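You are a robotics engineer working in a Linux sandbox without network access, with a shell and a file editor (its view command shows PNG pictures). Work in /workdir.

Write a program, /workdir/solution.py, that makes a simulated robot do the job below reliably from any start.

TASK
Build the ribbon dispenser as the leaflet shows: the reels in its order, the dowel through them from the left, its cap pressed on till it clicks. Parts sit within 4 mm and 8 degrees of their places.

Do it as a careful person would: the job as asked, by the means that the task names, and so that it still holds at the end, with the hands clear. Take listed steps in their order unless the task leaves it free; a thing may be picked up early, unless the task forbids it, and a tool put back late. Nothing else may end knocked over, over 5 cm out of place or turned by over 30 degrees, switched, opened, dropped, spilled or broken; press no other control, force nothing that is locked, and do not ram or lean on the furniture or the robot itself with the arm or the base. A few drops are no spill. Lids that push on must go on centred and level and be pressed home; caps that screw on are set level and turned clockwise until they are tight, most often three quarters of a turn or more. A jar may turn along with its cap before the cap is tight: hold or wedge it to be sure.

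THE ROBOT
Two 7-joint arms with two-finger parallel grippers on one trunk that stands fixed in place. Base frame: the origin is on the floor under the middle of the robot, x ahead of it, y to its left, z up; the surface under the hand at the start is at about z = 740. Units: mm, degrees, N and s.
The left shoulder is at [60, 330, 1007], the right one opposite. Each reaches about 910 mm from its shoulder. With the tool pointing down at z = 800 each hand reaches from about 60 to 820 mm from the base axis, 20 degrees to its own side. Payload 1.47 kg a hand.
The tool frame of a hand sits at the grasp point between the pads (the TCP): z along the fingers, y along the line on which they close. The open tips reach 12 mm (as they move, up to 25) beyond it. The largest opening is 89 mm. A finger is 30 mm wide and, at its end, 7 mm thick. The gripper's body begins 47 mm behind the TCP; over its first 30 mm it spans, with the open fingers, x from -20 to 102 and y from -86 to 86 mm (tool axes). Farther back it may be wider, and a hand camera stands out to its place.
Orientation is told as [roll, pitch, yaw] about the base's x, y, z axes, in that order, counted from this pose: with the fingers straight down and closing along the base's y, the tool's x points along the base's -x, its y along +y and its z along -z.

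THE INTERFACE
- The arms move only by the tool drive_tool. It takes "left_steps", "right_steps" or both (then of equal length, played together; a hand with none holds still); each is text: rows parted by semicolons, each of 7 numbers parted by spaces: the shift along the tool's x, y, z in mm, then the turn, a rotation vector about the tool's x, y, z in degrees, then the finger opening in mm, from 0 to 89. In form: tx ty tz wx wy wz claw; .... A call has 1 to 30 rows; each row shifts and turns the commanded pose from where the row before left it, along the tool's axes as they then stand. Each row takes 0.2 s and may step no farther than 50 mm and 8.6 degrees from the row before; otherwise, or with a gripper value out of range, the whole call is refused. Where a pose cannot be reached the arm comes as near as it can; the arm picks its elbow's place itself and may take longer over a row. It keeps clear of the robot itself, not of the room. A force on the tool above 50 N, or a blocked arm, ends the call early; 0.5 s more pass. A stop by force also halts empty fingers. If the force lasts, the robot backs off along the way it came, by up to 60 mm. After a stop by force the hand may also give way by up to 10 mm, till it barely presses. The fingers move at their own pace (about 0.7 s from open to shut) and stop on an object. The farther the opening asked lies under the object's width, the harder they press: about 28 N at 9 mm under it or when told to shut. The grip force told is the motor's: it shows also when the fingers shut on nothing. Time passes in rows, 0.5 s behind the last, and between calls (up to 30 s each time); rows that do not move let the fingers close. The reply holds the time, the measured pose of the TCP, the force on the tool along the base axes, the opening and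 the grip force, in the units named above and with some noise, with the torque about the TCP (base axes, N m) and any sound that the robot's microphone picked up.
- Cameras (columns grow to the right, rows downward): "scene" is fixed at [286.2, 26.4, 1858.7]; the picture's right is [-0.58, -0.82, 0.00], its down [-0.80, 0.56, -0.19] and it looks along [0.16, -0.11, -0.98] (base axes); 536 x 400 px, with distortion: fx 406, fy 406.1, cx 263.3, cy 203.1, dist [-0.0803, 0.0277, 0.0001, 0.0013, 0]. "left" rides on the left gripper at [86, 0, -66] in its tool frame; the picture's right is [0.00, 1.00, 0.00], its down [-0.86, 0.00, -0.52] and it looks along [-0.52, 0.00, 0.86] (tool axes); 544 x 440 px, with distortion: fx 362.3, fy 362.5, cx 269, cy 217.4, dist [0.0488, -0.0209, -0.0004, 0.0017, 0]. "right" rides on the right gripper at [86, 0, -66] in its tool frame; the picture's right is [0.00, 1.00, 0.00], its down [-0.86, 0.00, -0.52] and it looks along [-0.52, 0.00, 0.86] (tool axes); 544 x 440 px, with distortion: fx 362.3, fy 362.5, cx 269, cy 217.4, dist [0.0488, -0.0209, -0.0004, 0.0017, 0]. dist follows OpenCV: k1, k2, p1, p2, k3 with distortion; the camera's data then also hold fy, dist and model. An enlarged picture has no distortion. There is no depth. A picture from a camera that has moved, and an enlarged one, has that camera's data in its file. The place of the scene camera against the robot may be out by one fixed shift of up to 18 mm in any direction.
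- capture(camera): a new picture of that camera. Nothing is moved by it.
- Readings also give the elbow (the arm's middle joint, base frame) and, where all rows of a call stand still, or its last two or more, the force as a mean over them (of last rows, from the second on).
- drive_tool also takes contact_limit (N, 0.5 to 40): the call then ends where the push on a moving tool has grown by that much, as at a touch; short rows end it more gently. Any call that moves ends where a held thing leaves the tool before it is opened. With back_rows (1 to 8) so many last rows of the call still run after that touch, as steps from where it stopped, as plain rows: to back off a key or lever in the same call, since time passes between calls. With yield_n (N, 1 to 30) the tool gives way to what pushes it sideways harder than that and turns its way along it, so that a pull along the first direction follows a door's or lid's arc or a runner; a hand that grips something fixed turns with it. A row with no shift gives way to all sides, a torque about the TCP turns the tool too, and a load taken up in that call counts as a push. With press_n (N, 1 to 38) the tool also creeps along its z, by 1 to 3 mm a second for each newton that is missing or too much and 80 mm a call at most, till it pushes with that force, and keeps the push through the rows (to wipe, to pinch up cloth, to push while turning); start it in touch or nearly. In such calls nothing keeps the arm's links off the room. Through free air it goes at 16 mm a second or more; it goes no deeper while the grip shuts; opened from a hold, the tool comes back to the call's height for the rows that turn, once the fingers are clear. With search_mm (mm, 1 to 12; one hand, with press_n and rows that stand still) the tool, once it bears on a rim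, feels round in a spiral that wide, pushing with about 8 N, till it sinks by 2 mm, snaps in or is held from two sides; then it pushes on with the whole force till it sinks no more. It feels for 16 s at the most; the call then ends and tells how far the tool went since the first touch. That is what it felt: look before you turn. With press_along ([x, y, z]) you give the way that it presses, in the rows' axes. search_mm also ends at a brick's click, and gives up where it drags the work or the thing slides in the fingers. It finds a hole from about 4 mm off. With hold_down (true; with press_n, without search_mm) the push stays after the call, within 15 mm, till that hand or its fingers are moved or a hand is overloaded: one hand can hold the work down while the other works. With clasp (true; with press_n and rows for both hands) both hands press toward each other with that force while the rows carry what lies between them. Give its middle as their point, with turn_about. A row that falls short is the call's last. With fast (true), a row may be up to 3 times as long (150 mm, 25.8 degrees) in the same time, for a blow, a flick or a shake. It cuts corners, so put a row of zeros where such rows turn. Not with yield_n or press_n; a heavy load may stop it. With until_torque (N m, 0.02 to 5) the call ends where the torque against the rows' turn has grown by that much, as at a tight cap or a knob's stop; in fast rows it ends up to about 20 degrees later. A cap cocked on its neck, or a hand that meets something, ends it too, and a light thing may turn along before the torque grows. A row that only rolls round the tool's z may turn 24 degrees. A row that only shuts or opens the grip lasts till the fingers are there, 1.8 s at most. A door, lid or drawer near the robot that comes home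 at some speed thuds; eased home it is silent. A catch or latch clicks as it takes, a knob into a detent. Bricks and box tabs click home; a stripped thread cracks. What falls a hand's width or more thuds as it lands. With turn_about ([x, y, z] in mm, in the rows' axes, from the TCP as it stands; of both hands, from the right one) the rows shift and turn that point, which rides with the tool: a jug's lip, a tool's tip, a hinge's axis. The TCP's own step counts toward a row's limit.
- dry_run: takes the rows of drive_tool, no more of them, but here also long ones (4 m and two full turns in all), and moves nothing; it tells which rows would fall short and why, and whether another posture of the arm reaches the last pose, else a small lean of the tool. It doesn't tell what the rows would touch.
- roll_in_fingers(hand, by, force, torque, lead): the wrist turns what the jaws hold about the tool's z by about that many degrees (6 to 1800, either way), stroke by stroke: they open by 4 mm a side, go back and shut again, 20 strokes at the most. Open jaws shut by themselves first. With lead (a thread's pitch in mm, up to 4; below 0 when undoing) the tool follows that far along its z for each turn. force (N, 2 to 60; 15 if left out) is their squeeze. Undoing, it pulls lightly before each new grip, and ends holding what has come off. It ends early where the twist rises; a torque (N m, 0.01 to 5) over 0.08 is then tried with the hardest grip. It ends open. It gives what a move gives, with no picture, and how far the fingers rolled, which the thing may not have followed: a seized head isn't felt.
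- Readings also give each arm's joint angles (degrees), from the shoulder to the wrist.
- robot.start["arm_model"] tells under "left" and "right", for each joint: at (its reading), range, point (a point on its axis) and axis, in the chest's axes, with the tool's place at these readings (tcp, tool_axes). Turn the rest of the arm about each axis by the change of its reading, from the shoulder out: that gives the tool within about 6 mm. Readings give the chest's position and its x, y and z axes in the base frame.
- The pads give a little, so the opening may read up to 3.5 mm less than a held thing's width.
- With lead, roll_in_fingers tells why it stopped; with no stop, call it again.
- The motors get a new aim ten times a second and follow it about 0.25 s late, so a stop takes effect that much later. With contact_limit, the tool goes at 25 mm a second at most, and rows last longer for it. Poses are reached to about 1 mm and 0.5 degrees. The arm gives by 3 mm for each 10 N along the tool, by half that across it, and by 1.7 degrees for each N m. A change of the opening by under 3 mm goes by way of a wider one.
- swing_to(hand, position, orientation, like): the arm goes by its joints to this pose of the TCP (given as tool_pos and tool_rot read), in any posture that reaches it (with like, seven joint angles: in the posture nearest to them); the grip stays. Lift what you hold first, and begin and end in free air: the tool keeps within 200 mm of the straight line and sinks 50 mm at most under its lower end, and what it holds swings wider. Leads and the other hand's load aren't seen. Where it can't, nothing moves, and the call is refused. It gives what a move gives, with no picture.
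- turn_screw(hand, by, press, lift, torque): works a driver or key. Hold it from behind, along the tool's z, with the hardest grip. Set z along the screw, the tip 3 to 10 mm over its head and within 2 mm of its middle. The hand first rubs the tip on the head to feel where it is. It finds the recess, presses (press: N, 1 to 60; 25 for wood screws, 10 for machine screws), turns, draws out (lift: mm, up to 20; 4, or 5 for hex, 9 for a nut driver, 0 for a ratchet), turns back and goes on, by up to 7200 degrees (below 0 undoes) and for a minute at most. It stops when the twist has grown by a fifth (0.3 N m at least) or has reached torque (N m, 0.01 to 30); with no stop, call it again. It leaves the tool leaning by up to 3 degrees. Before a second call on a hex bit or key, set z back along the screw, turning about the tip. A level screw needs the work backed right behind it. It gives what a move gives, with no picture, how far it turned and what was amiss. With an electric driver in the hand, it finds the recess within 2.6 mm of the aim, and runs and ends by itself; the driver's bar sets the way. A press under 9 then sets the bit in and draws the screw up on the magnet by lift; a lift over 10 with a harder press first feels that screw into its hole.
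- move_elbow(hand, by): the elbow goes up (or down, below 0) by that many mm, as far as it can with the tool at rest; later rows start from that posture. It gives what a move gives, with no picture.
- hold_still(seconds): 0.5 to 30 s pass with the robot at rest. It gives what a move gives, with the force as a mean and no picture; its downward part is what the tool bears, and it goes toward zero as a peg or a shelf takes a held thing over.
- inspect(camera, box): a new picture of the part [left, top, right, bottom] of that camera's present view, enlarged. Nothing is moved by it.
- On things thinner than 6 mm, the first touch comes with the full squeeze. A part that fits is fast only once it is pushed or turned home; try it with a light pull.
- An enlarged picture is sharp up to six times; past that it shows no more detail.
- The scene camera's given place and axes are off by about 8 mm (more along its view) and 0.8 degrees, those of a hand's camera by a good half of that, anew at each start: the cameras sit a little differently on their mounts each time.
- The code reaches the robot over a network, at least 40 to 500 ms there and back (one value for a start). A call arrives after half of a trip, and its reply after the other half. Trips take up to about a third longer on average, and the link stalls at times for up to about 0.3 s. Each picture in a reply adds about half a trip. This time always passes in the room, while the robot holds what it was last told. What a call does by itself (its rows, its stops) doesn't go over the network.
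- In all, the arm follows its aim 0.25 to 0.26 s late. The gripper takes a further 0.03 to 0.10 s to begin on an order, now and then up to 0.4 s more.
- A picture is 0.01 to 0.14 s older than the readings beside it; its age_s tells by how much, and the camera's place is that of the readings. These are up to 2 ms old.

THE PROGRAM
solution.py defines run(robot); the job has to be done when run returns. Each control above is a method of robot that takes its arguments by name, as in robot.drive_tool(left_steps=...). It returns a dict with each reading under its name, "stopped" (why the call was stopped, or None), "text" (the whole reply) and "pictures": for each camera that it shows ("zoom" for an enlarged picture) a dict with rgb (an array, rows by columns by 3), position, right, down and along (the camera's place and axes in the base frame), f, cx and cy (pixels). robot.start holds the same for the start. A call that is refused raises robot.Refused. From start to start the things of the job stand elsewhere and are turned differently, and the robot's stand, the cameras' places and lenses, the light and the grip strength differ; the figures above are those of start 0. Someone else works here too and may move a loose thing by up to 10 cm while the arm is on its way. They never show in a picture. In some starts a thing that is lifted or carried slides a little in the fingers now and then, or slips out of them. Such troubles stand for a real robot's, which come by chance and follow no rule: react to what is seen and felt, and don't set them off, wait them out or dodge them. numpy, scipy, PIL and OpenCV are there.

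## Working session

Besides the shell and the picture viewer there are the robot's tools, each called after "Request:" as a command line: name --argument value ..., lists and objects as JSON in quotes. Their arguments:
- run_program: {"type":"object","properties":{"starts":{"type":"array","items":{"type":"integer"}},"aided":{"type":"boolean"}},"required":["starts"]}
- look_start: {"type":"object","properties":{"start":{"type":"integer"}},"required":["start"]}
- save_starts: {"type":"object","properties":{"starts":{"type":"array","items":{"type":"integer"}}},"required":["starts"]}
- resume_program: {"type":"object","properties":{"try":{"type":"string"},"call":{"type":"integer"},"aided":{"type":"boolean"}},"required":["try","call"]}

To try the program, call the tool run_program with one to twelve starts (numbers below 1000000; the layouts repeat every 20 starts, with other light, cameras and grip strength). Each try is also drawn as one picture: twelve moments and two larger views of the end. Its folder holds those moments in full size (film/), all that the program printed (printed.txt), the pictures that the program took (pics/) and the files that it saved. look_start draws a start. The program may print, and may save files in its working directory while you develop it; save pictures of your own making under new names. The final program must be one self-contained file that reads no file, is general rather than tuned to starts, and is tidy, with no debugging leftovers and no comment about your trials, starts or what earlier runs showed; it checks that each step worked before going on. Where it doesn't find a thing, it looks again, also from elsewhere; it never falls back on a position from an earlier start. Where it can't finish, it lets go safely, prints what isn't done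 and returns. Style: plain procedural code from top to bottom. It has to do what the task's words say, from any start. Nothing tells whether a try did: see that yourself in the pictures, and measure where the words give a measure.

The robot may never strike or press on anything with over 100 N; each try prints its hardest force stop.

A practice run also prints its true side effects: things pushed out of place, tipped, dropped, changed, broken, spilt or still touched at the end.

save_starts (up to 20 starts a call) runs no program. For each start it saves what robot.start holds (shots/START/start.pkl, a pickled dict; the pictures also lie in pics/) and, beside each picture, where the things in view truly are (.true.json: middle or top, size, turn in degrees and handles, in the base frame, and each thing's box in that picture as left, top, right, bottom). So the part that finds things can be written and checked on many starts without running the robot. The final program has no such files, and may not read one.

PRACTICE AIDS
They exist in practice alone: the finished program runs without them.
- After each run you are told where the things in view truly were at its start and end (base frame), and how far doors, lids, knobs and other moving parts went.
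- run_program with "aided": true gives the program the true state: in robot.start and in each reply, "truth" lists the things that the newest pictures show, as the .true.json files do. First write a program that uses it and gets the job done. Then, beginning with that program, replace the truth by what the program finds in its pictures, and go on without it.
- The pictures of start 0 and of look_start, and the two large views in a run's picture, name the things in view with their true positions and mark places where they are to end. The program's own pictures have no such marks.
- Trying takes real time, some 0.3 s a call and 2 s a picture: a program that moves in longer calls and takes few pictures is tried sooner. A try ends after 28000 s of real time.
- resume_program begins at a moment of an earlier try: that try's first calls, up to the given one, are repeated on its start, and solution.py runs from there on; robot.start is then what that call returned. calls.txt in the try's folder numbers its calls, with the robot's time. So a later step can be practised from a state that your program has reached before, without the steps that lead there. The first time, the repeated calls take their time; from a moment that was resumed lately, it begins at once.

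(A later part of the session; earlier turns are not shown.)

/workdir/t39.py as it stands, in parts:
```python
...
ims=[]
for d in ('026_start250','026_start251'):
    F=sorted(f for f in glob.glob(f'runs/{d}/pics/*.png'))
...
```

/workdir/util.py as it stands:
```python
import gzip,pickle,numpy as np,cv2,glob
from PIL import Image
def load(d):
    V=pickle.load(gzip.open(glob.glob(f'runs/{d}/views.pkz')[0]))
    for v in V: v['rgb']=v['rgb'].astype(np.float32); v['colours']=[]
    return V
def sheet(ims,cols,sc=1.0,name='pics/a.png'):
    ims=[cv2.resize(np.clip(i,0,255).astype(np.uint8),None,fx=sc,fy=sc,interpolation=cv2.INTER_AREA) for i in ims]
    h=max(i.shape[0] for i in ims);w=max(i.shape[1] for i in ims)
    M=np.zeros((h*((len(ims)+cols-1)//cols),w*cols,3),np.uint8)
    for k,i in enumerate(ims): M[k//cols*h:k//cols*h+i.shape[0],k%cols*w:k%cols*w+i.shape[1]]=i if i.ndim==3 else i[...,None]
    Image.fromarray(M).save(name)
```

View /workdir/pics/a.png

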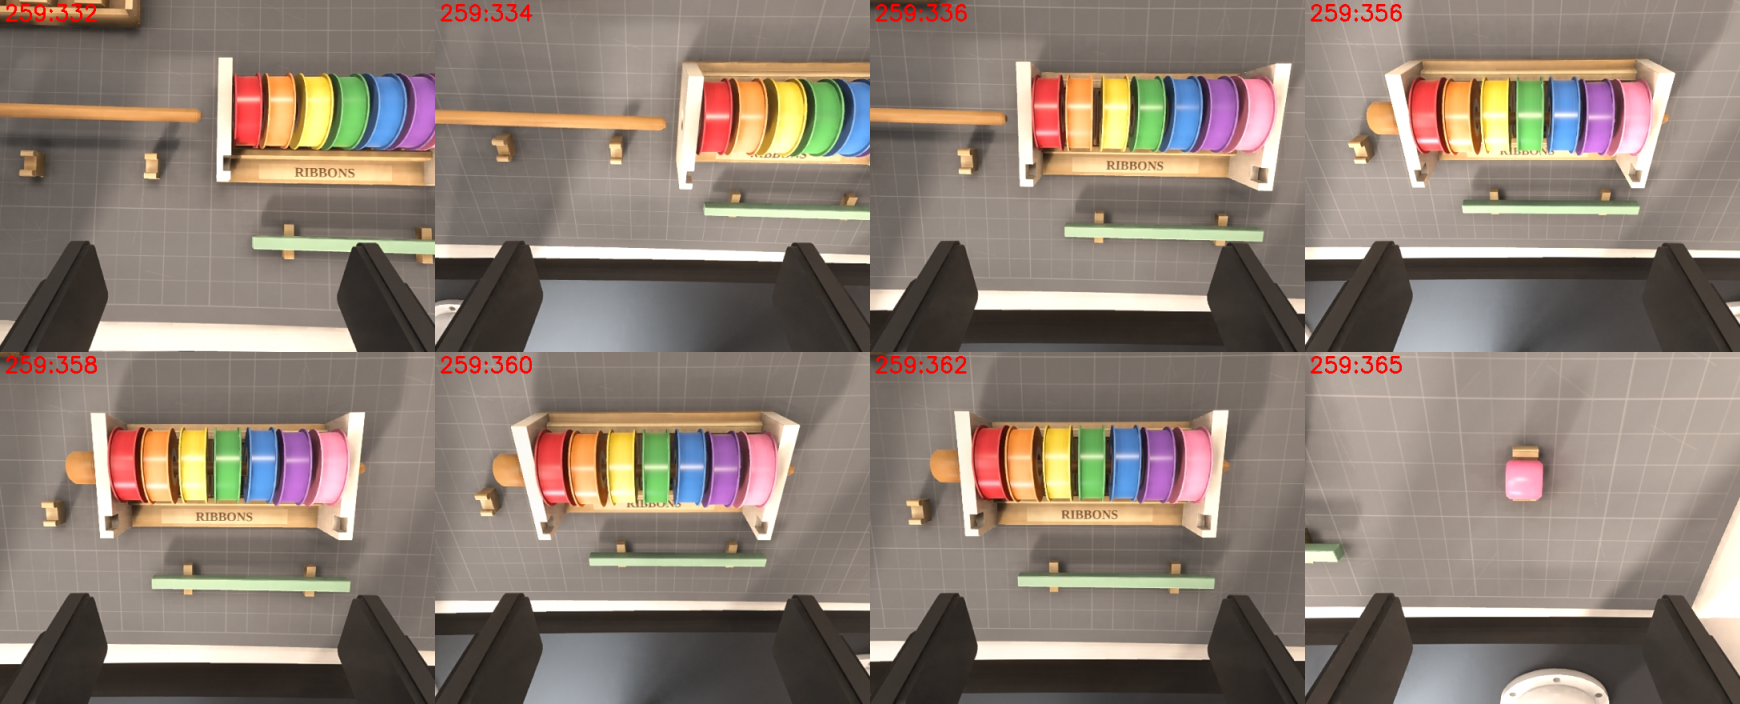

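```bash
cd /workdir && cat > t40.py <<'E'
from util import *
ims=[]
for d,ns in (('026_start259',[365,367,371,374,376,383,385,390,392,396]),('026_start250',[417,419,423,425,427,435,437,442,444,447])):
    for n in ns:
        f=glob.glob(f'runs/{d}/pics/{n:03d}_*.png')[0]
        im=np.array(Image.open(f).convert('RGB')); cv2.putText(im,f'{d[-3:]}:{n}',(5,25),0,0.9,(255,0,0),2); ims.append(im)
sheet(ims,5,0.7)
E
rm -f pics/a.png; python t40.py
```

```text
(no output)
```

View /workdir/pics/a.png

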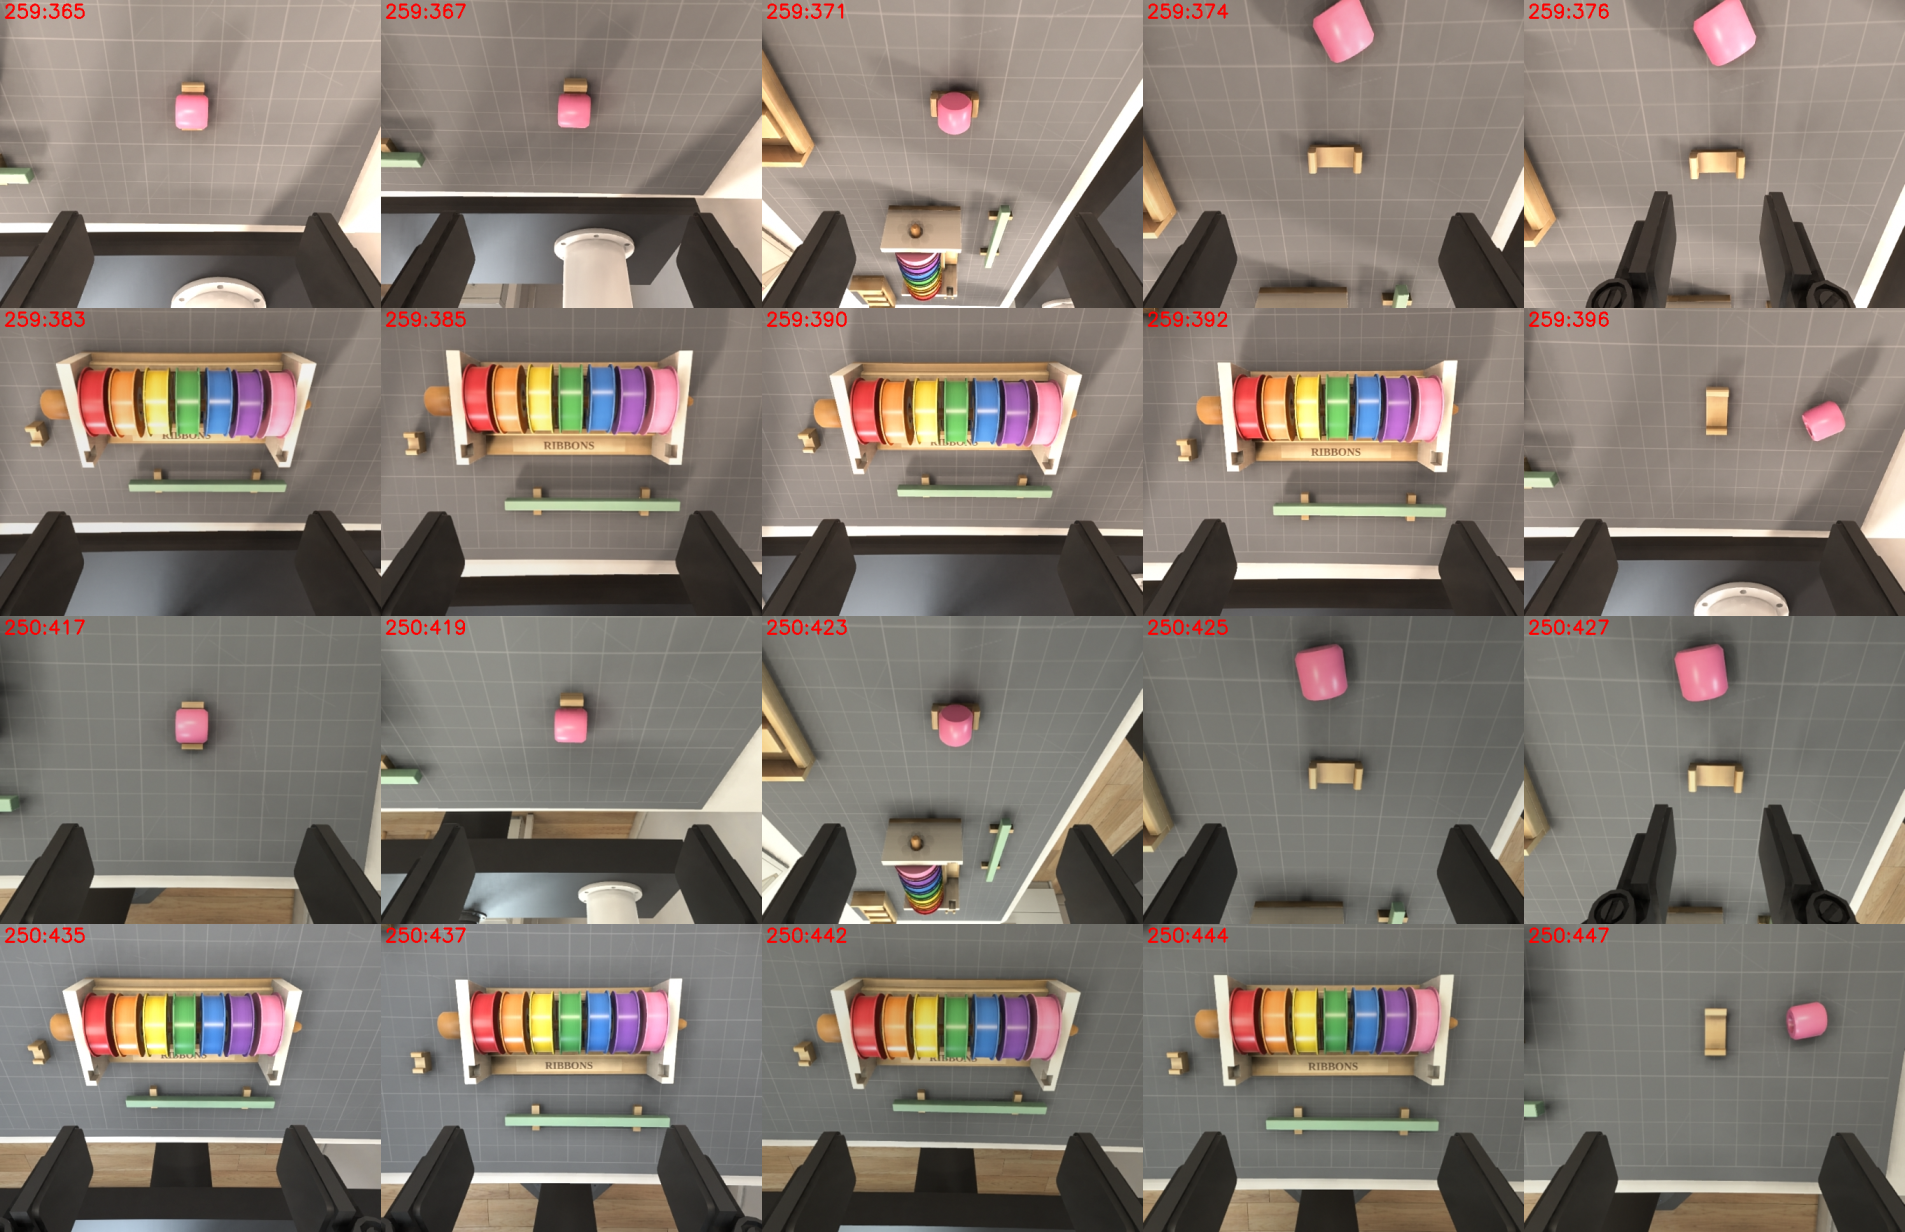

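```bash
cd /workdir && cat > t41.py <<'E'
from util import *
import json,re
best={}
for d in sorted(glob.glob('runs/*')):
    lay=int(d.split('start')[1])%20
    best.setdefault(lay,[]).append(d)
ims=[]
for lay in range(20):
    d=best[lay][-1]
    f=sorted(glob.glob(d+'/film/*'))[0]
    im=np.array(Image.open(f).convert('RGB')); cv2.putText(im,f'{lay}',(5,25),0,0.9,(255,0,0),2); ims.append(im)
print(ims[0].shape)
sheet(ims,5,0.72)
E
rm -f pics/a.png; python t41.py
```

```text
(400, 640, 3)
```

View /workdir/pics/a.png

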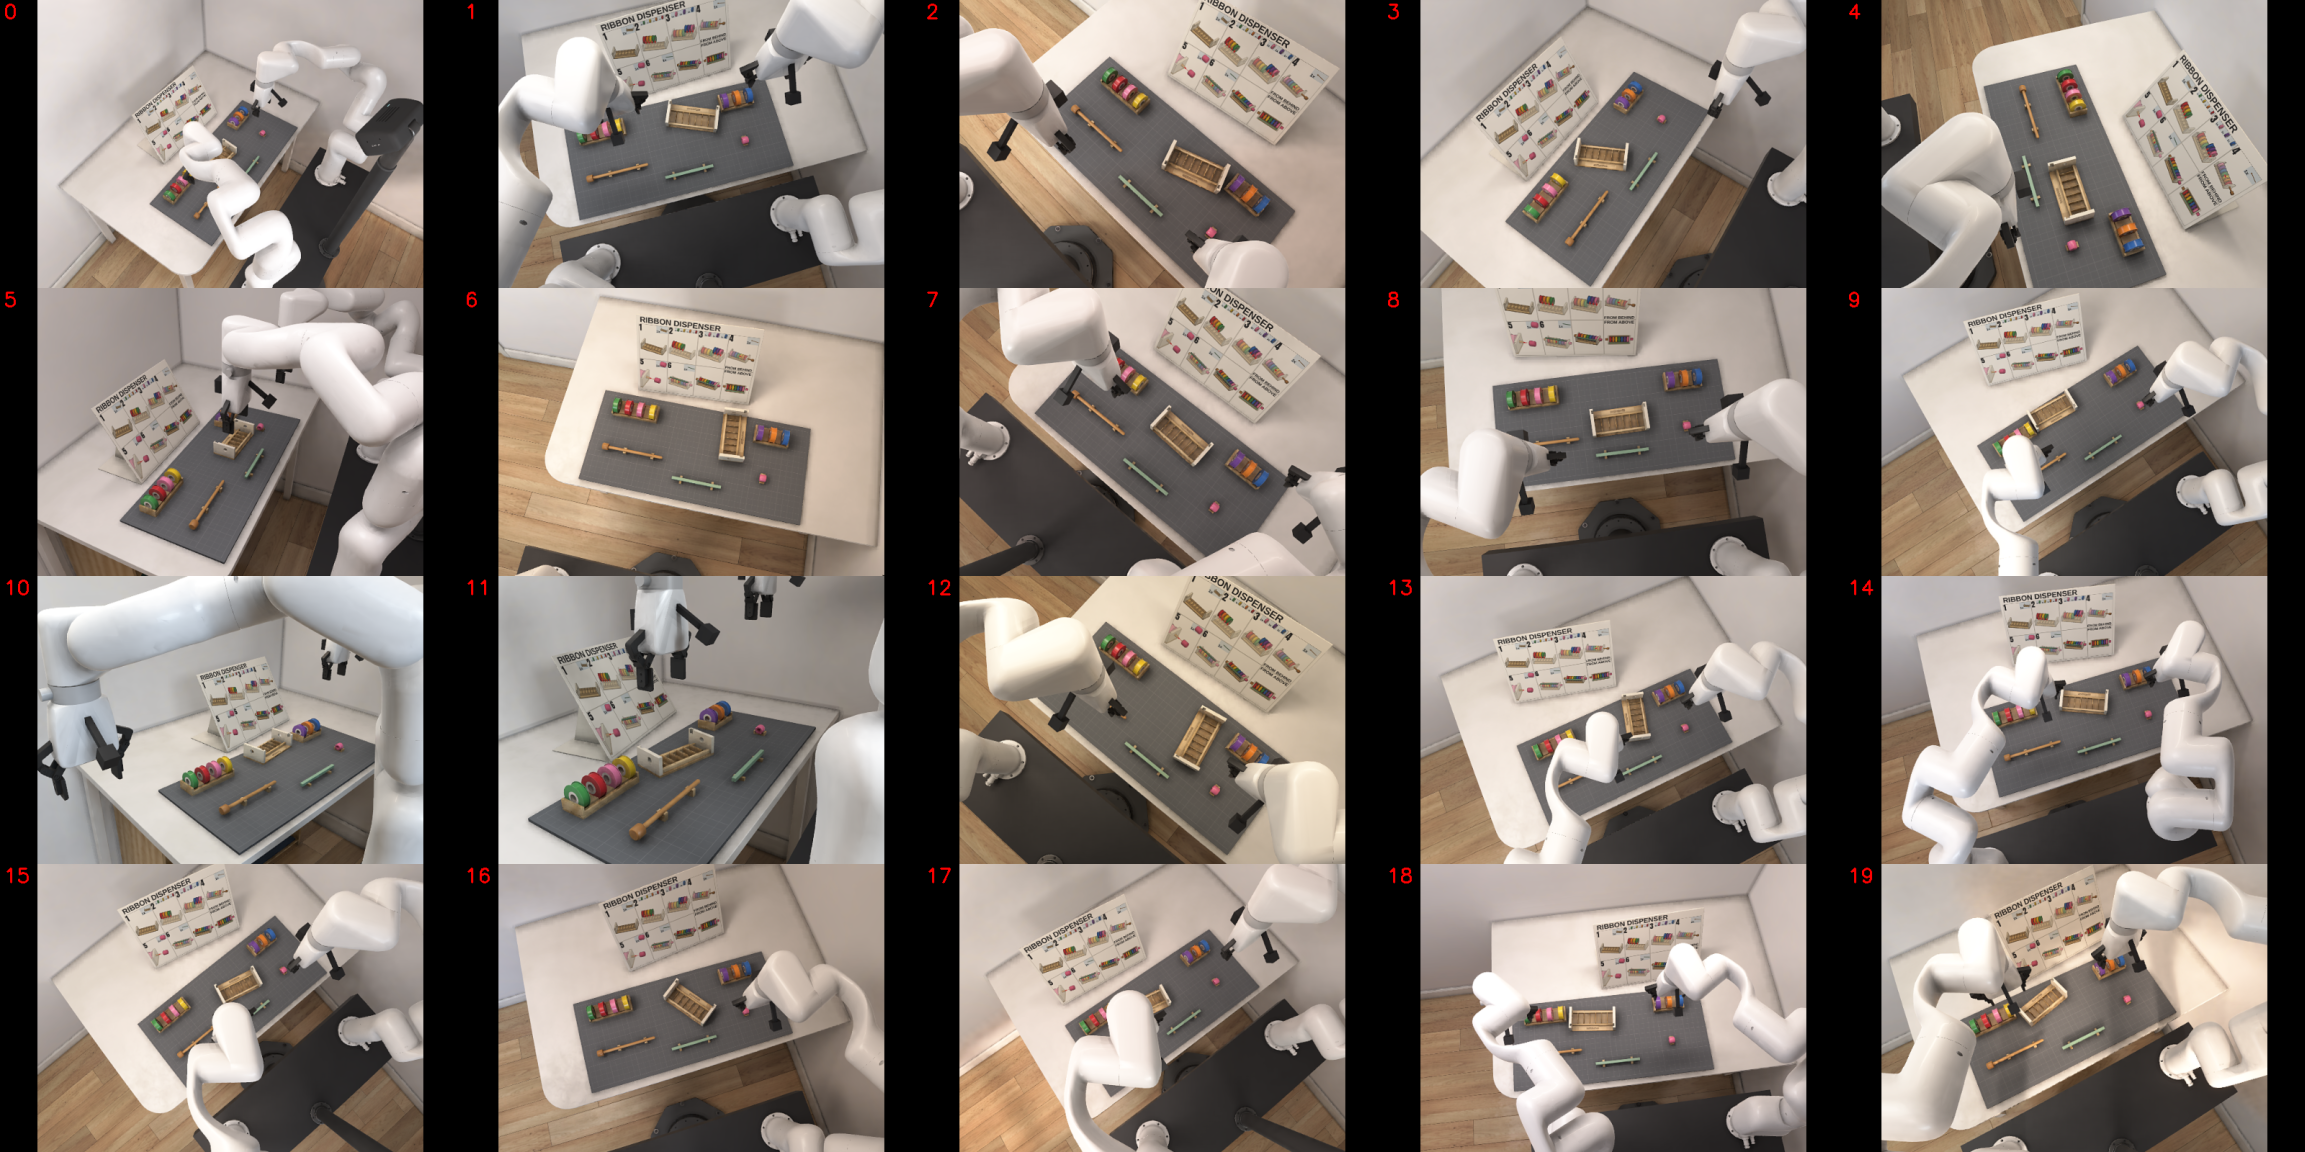

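```bash
cd /workdir && cat > t42.py <<'E'
from util import *
sift=cv2.SIFT_create(contrastThreshold=0.02)
def feats(im):
    g=cv2.resize(cv2.cvtColor(im,cv2.COLOR_RGB2GRAY),None,fx=2,fy=2,interpolation=cv2.INTER_CUBIC)
    k,d=sift.detectAndCompute(g,None); return np.float32([p.pt for p in k])/2,d
best={}
for d in sorted(glob.glob('runs/*')):
    best.setdefault(int(d.split('start')[1])%20,[]).append(d)
ref=np.array(Image.open(sorted(glob.glob(best[6][-1]+'/film/*'))[0]).convert('RGB'))
src=np.float32([[(640-461)/.72,(315-288)/.72],[(766-461)/.72,(329-288)/.72],[(755-461)/.72,(404-288)/.72],[(636-461)/.72,(392-288)/.72]])
H0=cv2.getPerspectiveTransform(src,np.float32([[0,0],[440,0],[440,290],[0,290]]))
rp,rd=feats(ref)
m=np.array([cv2.pointPolygonTest(src,tuple(map(float,p)),True)>-3 for p in rp]); rp,rd=rp[m],rd[m]
ims=[]
for lay in range(20):
    top=(0,None)
    for d in best[lay][-2:]:
        for f in sorted(glob.glob(d+'/film/*'))[::3]:
            im=np.array(Image.open(f).convert('RGB')); p,de=feats(im)
            M=[a for a,b in cv2.BFMatcher().knnMatch(rd,de,k=2) if a.distance<0.85*b.distance]
            if len(M)<8: continue
            H,inl=cv2.findHomography(p[[a.trainIdx for a in M]],rp[[a.queryIdx for a in M]],cv2.RANSAC,2.0)
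            if H is not None and inl.sum()>top[0]: top=(inl.sum(),cv2.warpPerspective(im,H0@H,(440,290),flags=cv2.INTER_CUBIC))
    im=top[1] if top[1] is not None else np.zeros((290,440,3),np.uint8)
    cv2.putText(im,f'{lay}',(385,25),0,0.9,(255,0,0),2); ims.append(im)
sheet(ims,5,0.95)
E
rm -f pics/a.png; python t42.py
```

```text
(no output)
```

View /workdir/pics/a.png

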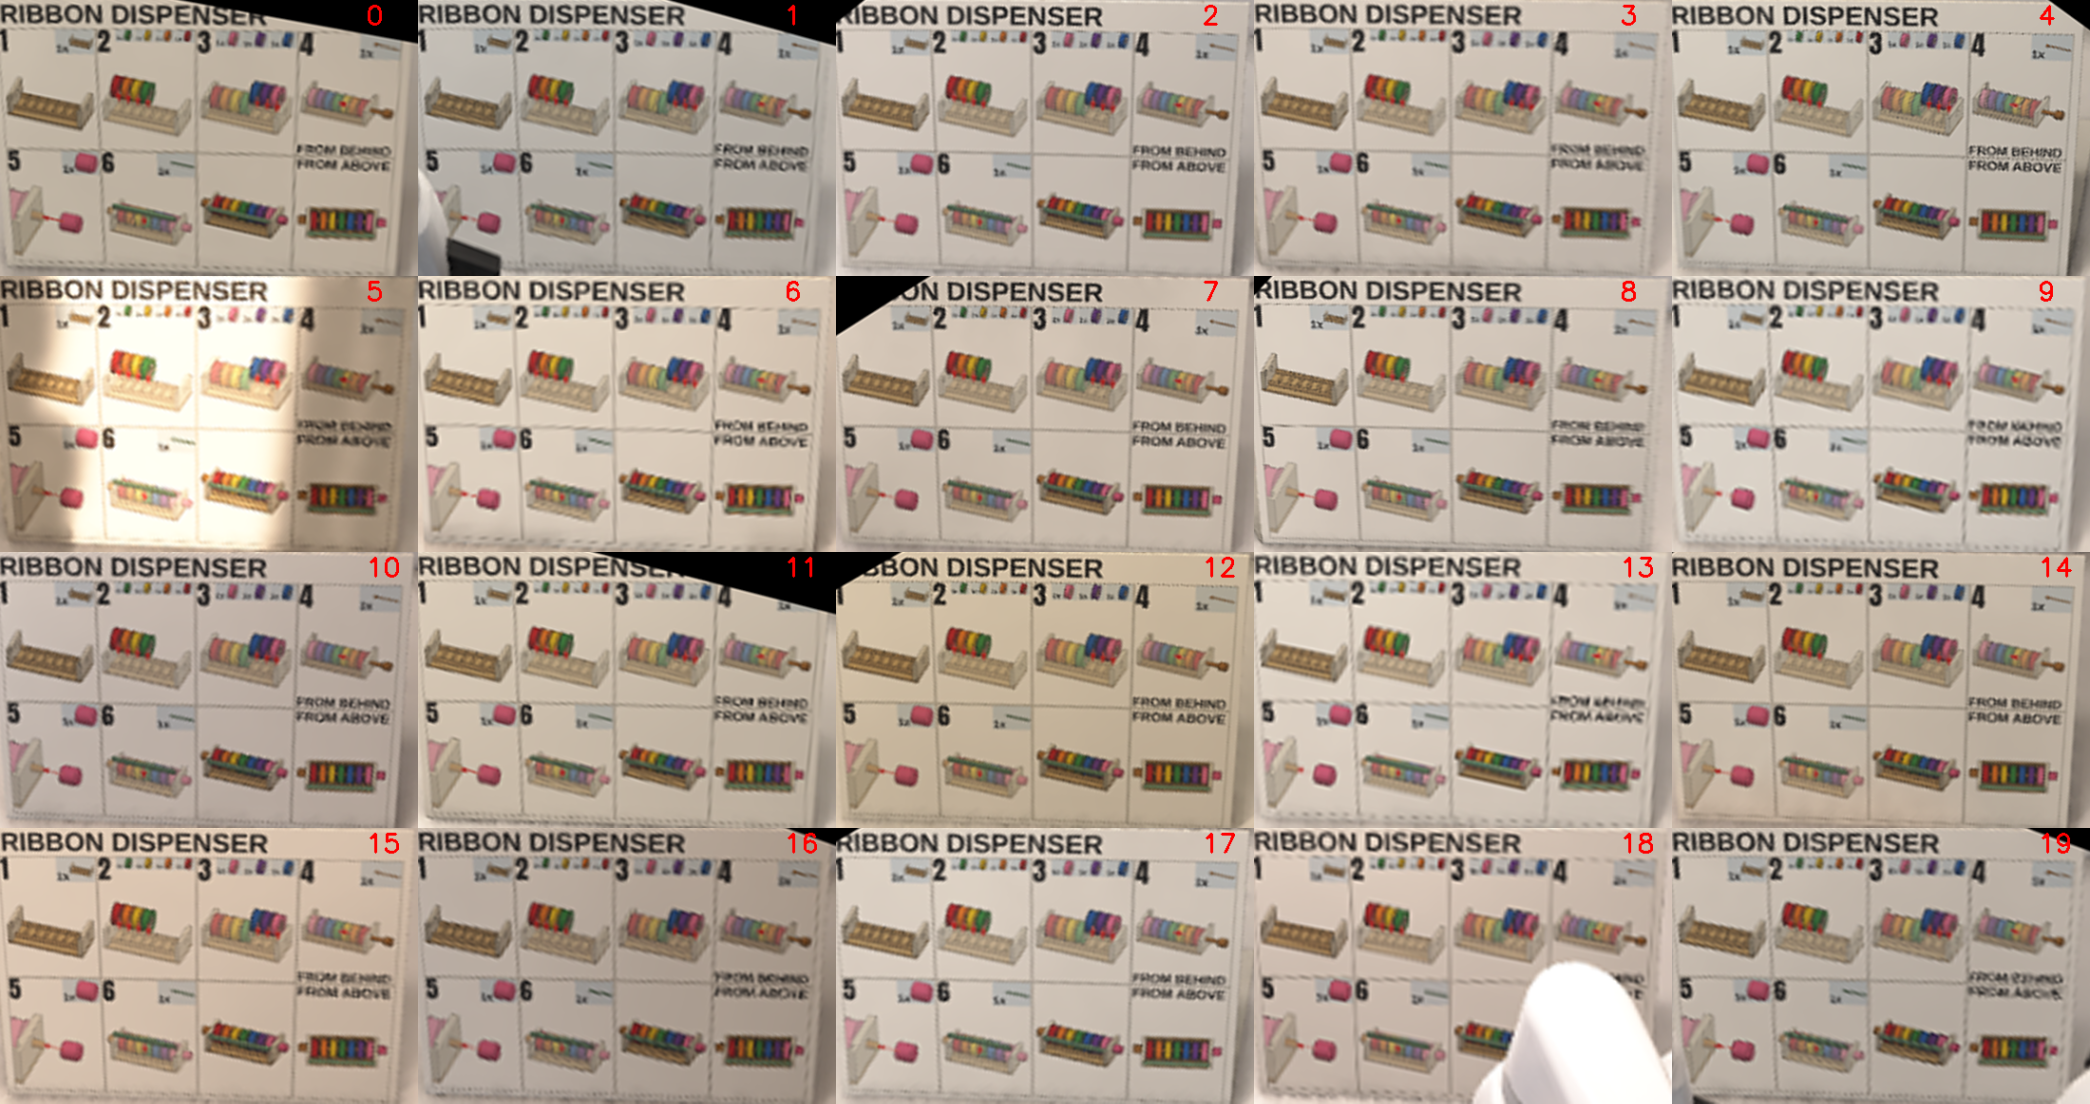

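```bash
cd /workdir && for d in runs/02[1-6]_*; do echo "$d: $(grep -ciE 'dispenser is built' $d/printed.txt) | $(grep -iE 'trouble|not done|isn.t' $d/printed.txt | cut -c1-90 | head -4 | tr '\n' ';')"; done; cmp solution.py final_026.py && cmp solution.py runs/026_start261/solution.py && echo unchanged
```

```text
runs/021_start24: 1 | 
runs/021_start26: 0 | Trouble: the cap can't be made out in the fingers;Trouble: the cap can't be made out in the fingers;Trouble: the cap can't be made out in the fingers;Trouble: the cap can't be made out in the fingers;
runs/021_start28: 1 | 
runs/021_start32: 1 | Trouble: the cap didn't click home;
runs/022_start21: 1 | 
runs/022_start22: 1 | 
runs/022_start23: 1 | 
runs/022_start25: 1 | 
runs/022_start26: 1 | 
runs/022_start27: 1 | 
runs/023_start20: 1 | 
runs/023_start29: 0 | Trouble: the left camera could not be calibrated on the board's grid;Trouble: the left camera could not be calibrated on the board's grid;Trouble: the left camera could not be calibrated on the board's grid;Trouble: the left camera could not be calibrated on the board's grid;
runs/023_start30: 1 | 
runs/023_start31: 1 | Trouble: the pink slipped out of the fingers;
runs/023_start33: 1 | 
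runs/023_start34: 1 | Trouble: the blue slipped out of the fingers;
runs/023_start35: 1 | 
runs/023_start36: 0 | Trouble: the left camera could not be calibrated on the board's grid;Trouble: the left camera could not be calibrated on the board's grid;Trouble: the left camera could not be calibrated on the board's grid;Trouble: the left camera could not be calibrated on the board's grid;
runs/023_start37: 1 | 
runs/023_start38: 1 | Trouble: the dowel slipped out of the fingers;
runs/023_start39: 1 | 
runs/023_start44: 1 | 
runs/024_start140: 1 | 
runs/024_start141: 1 | 
runs/024_start142: 1 | Trouble: the blue reel slipped out of the fingers;
runs/024_start143: 1 | 
runs/024_start144: 1 | Trouble: the pink reel slipped out of the fingers;
runs/024_start145: 1 | 
runs/024_start146: 1 | Trouble: the stand slipped out of the fingers;Trouble: the stand slipped out of the fingers;
runs/024_start147: 1 | 
runs/024_start148: 1 | 
runs/024_start149: 1 | Trouble: the bar can't be made out in the fingers;Trouble: the bar can't be made out in the fingers;
runs/024_start29: 1 | Trouble: the orange reel slipped out of the fingers;
runs/024_start36: 1 | Trouble: the stand slipped out of the fingers;
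runs/025_start149: 1 | 
runs/026_start250: 1 | Trouble: the blue reel slipped out of the fingers;Trouble: the cap is no longer where it was seen;
runs/026_start251: 1 | 
runs/026_start252: 1 | 
runs/026_start253: 1 | Trouble: the green reel slipped out of the fingers;Trouble: the pink reel slipped out of the fingers;
runs/026_start254: 1 | 
runs/026_start255: 1 | 
runs/026_start256: 1 | Trouble: the orange reel slipped out of the fingers;
runs/026_start257: 1 | 
runs/026_start258: 1 | 
runs/026_start259: 1 | Trouble: the cap is no longer where it was seen;
runs/026_start260: 1 | 
runs/026_start261: 1 | 
unchanged
```

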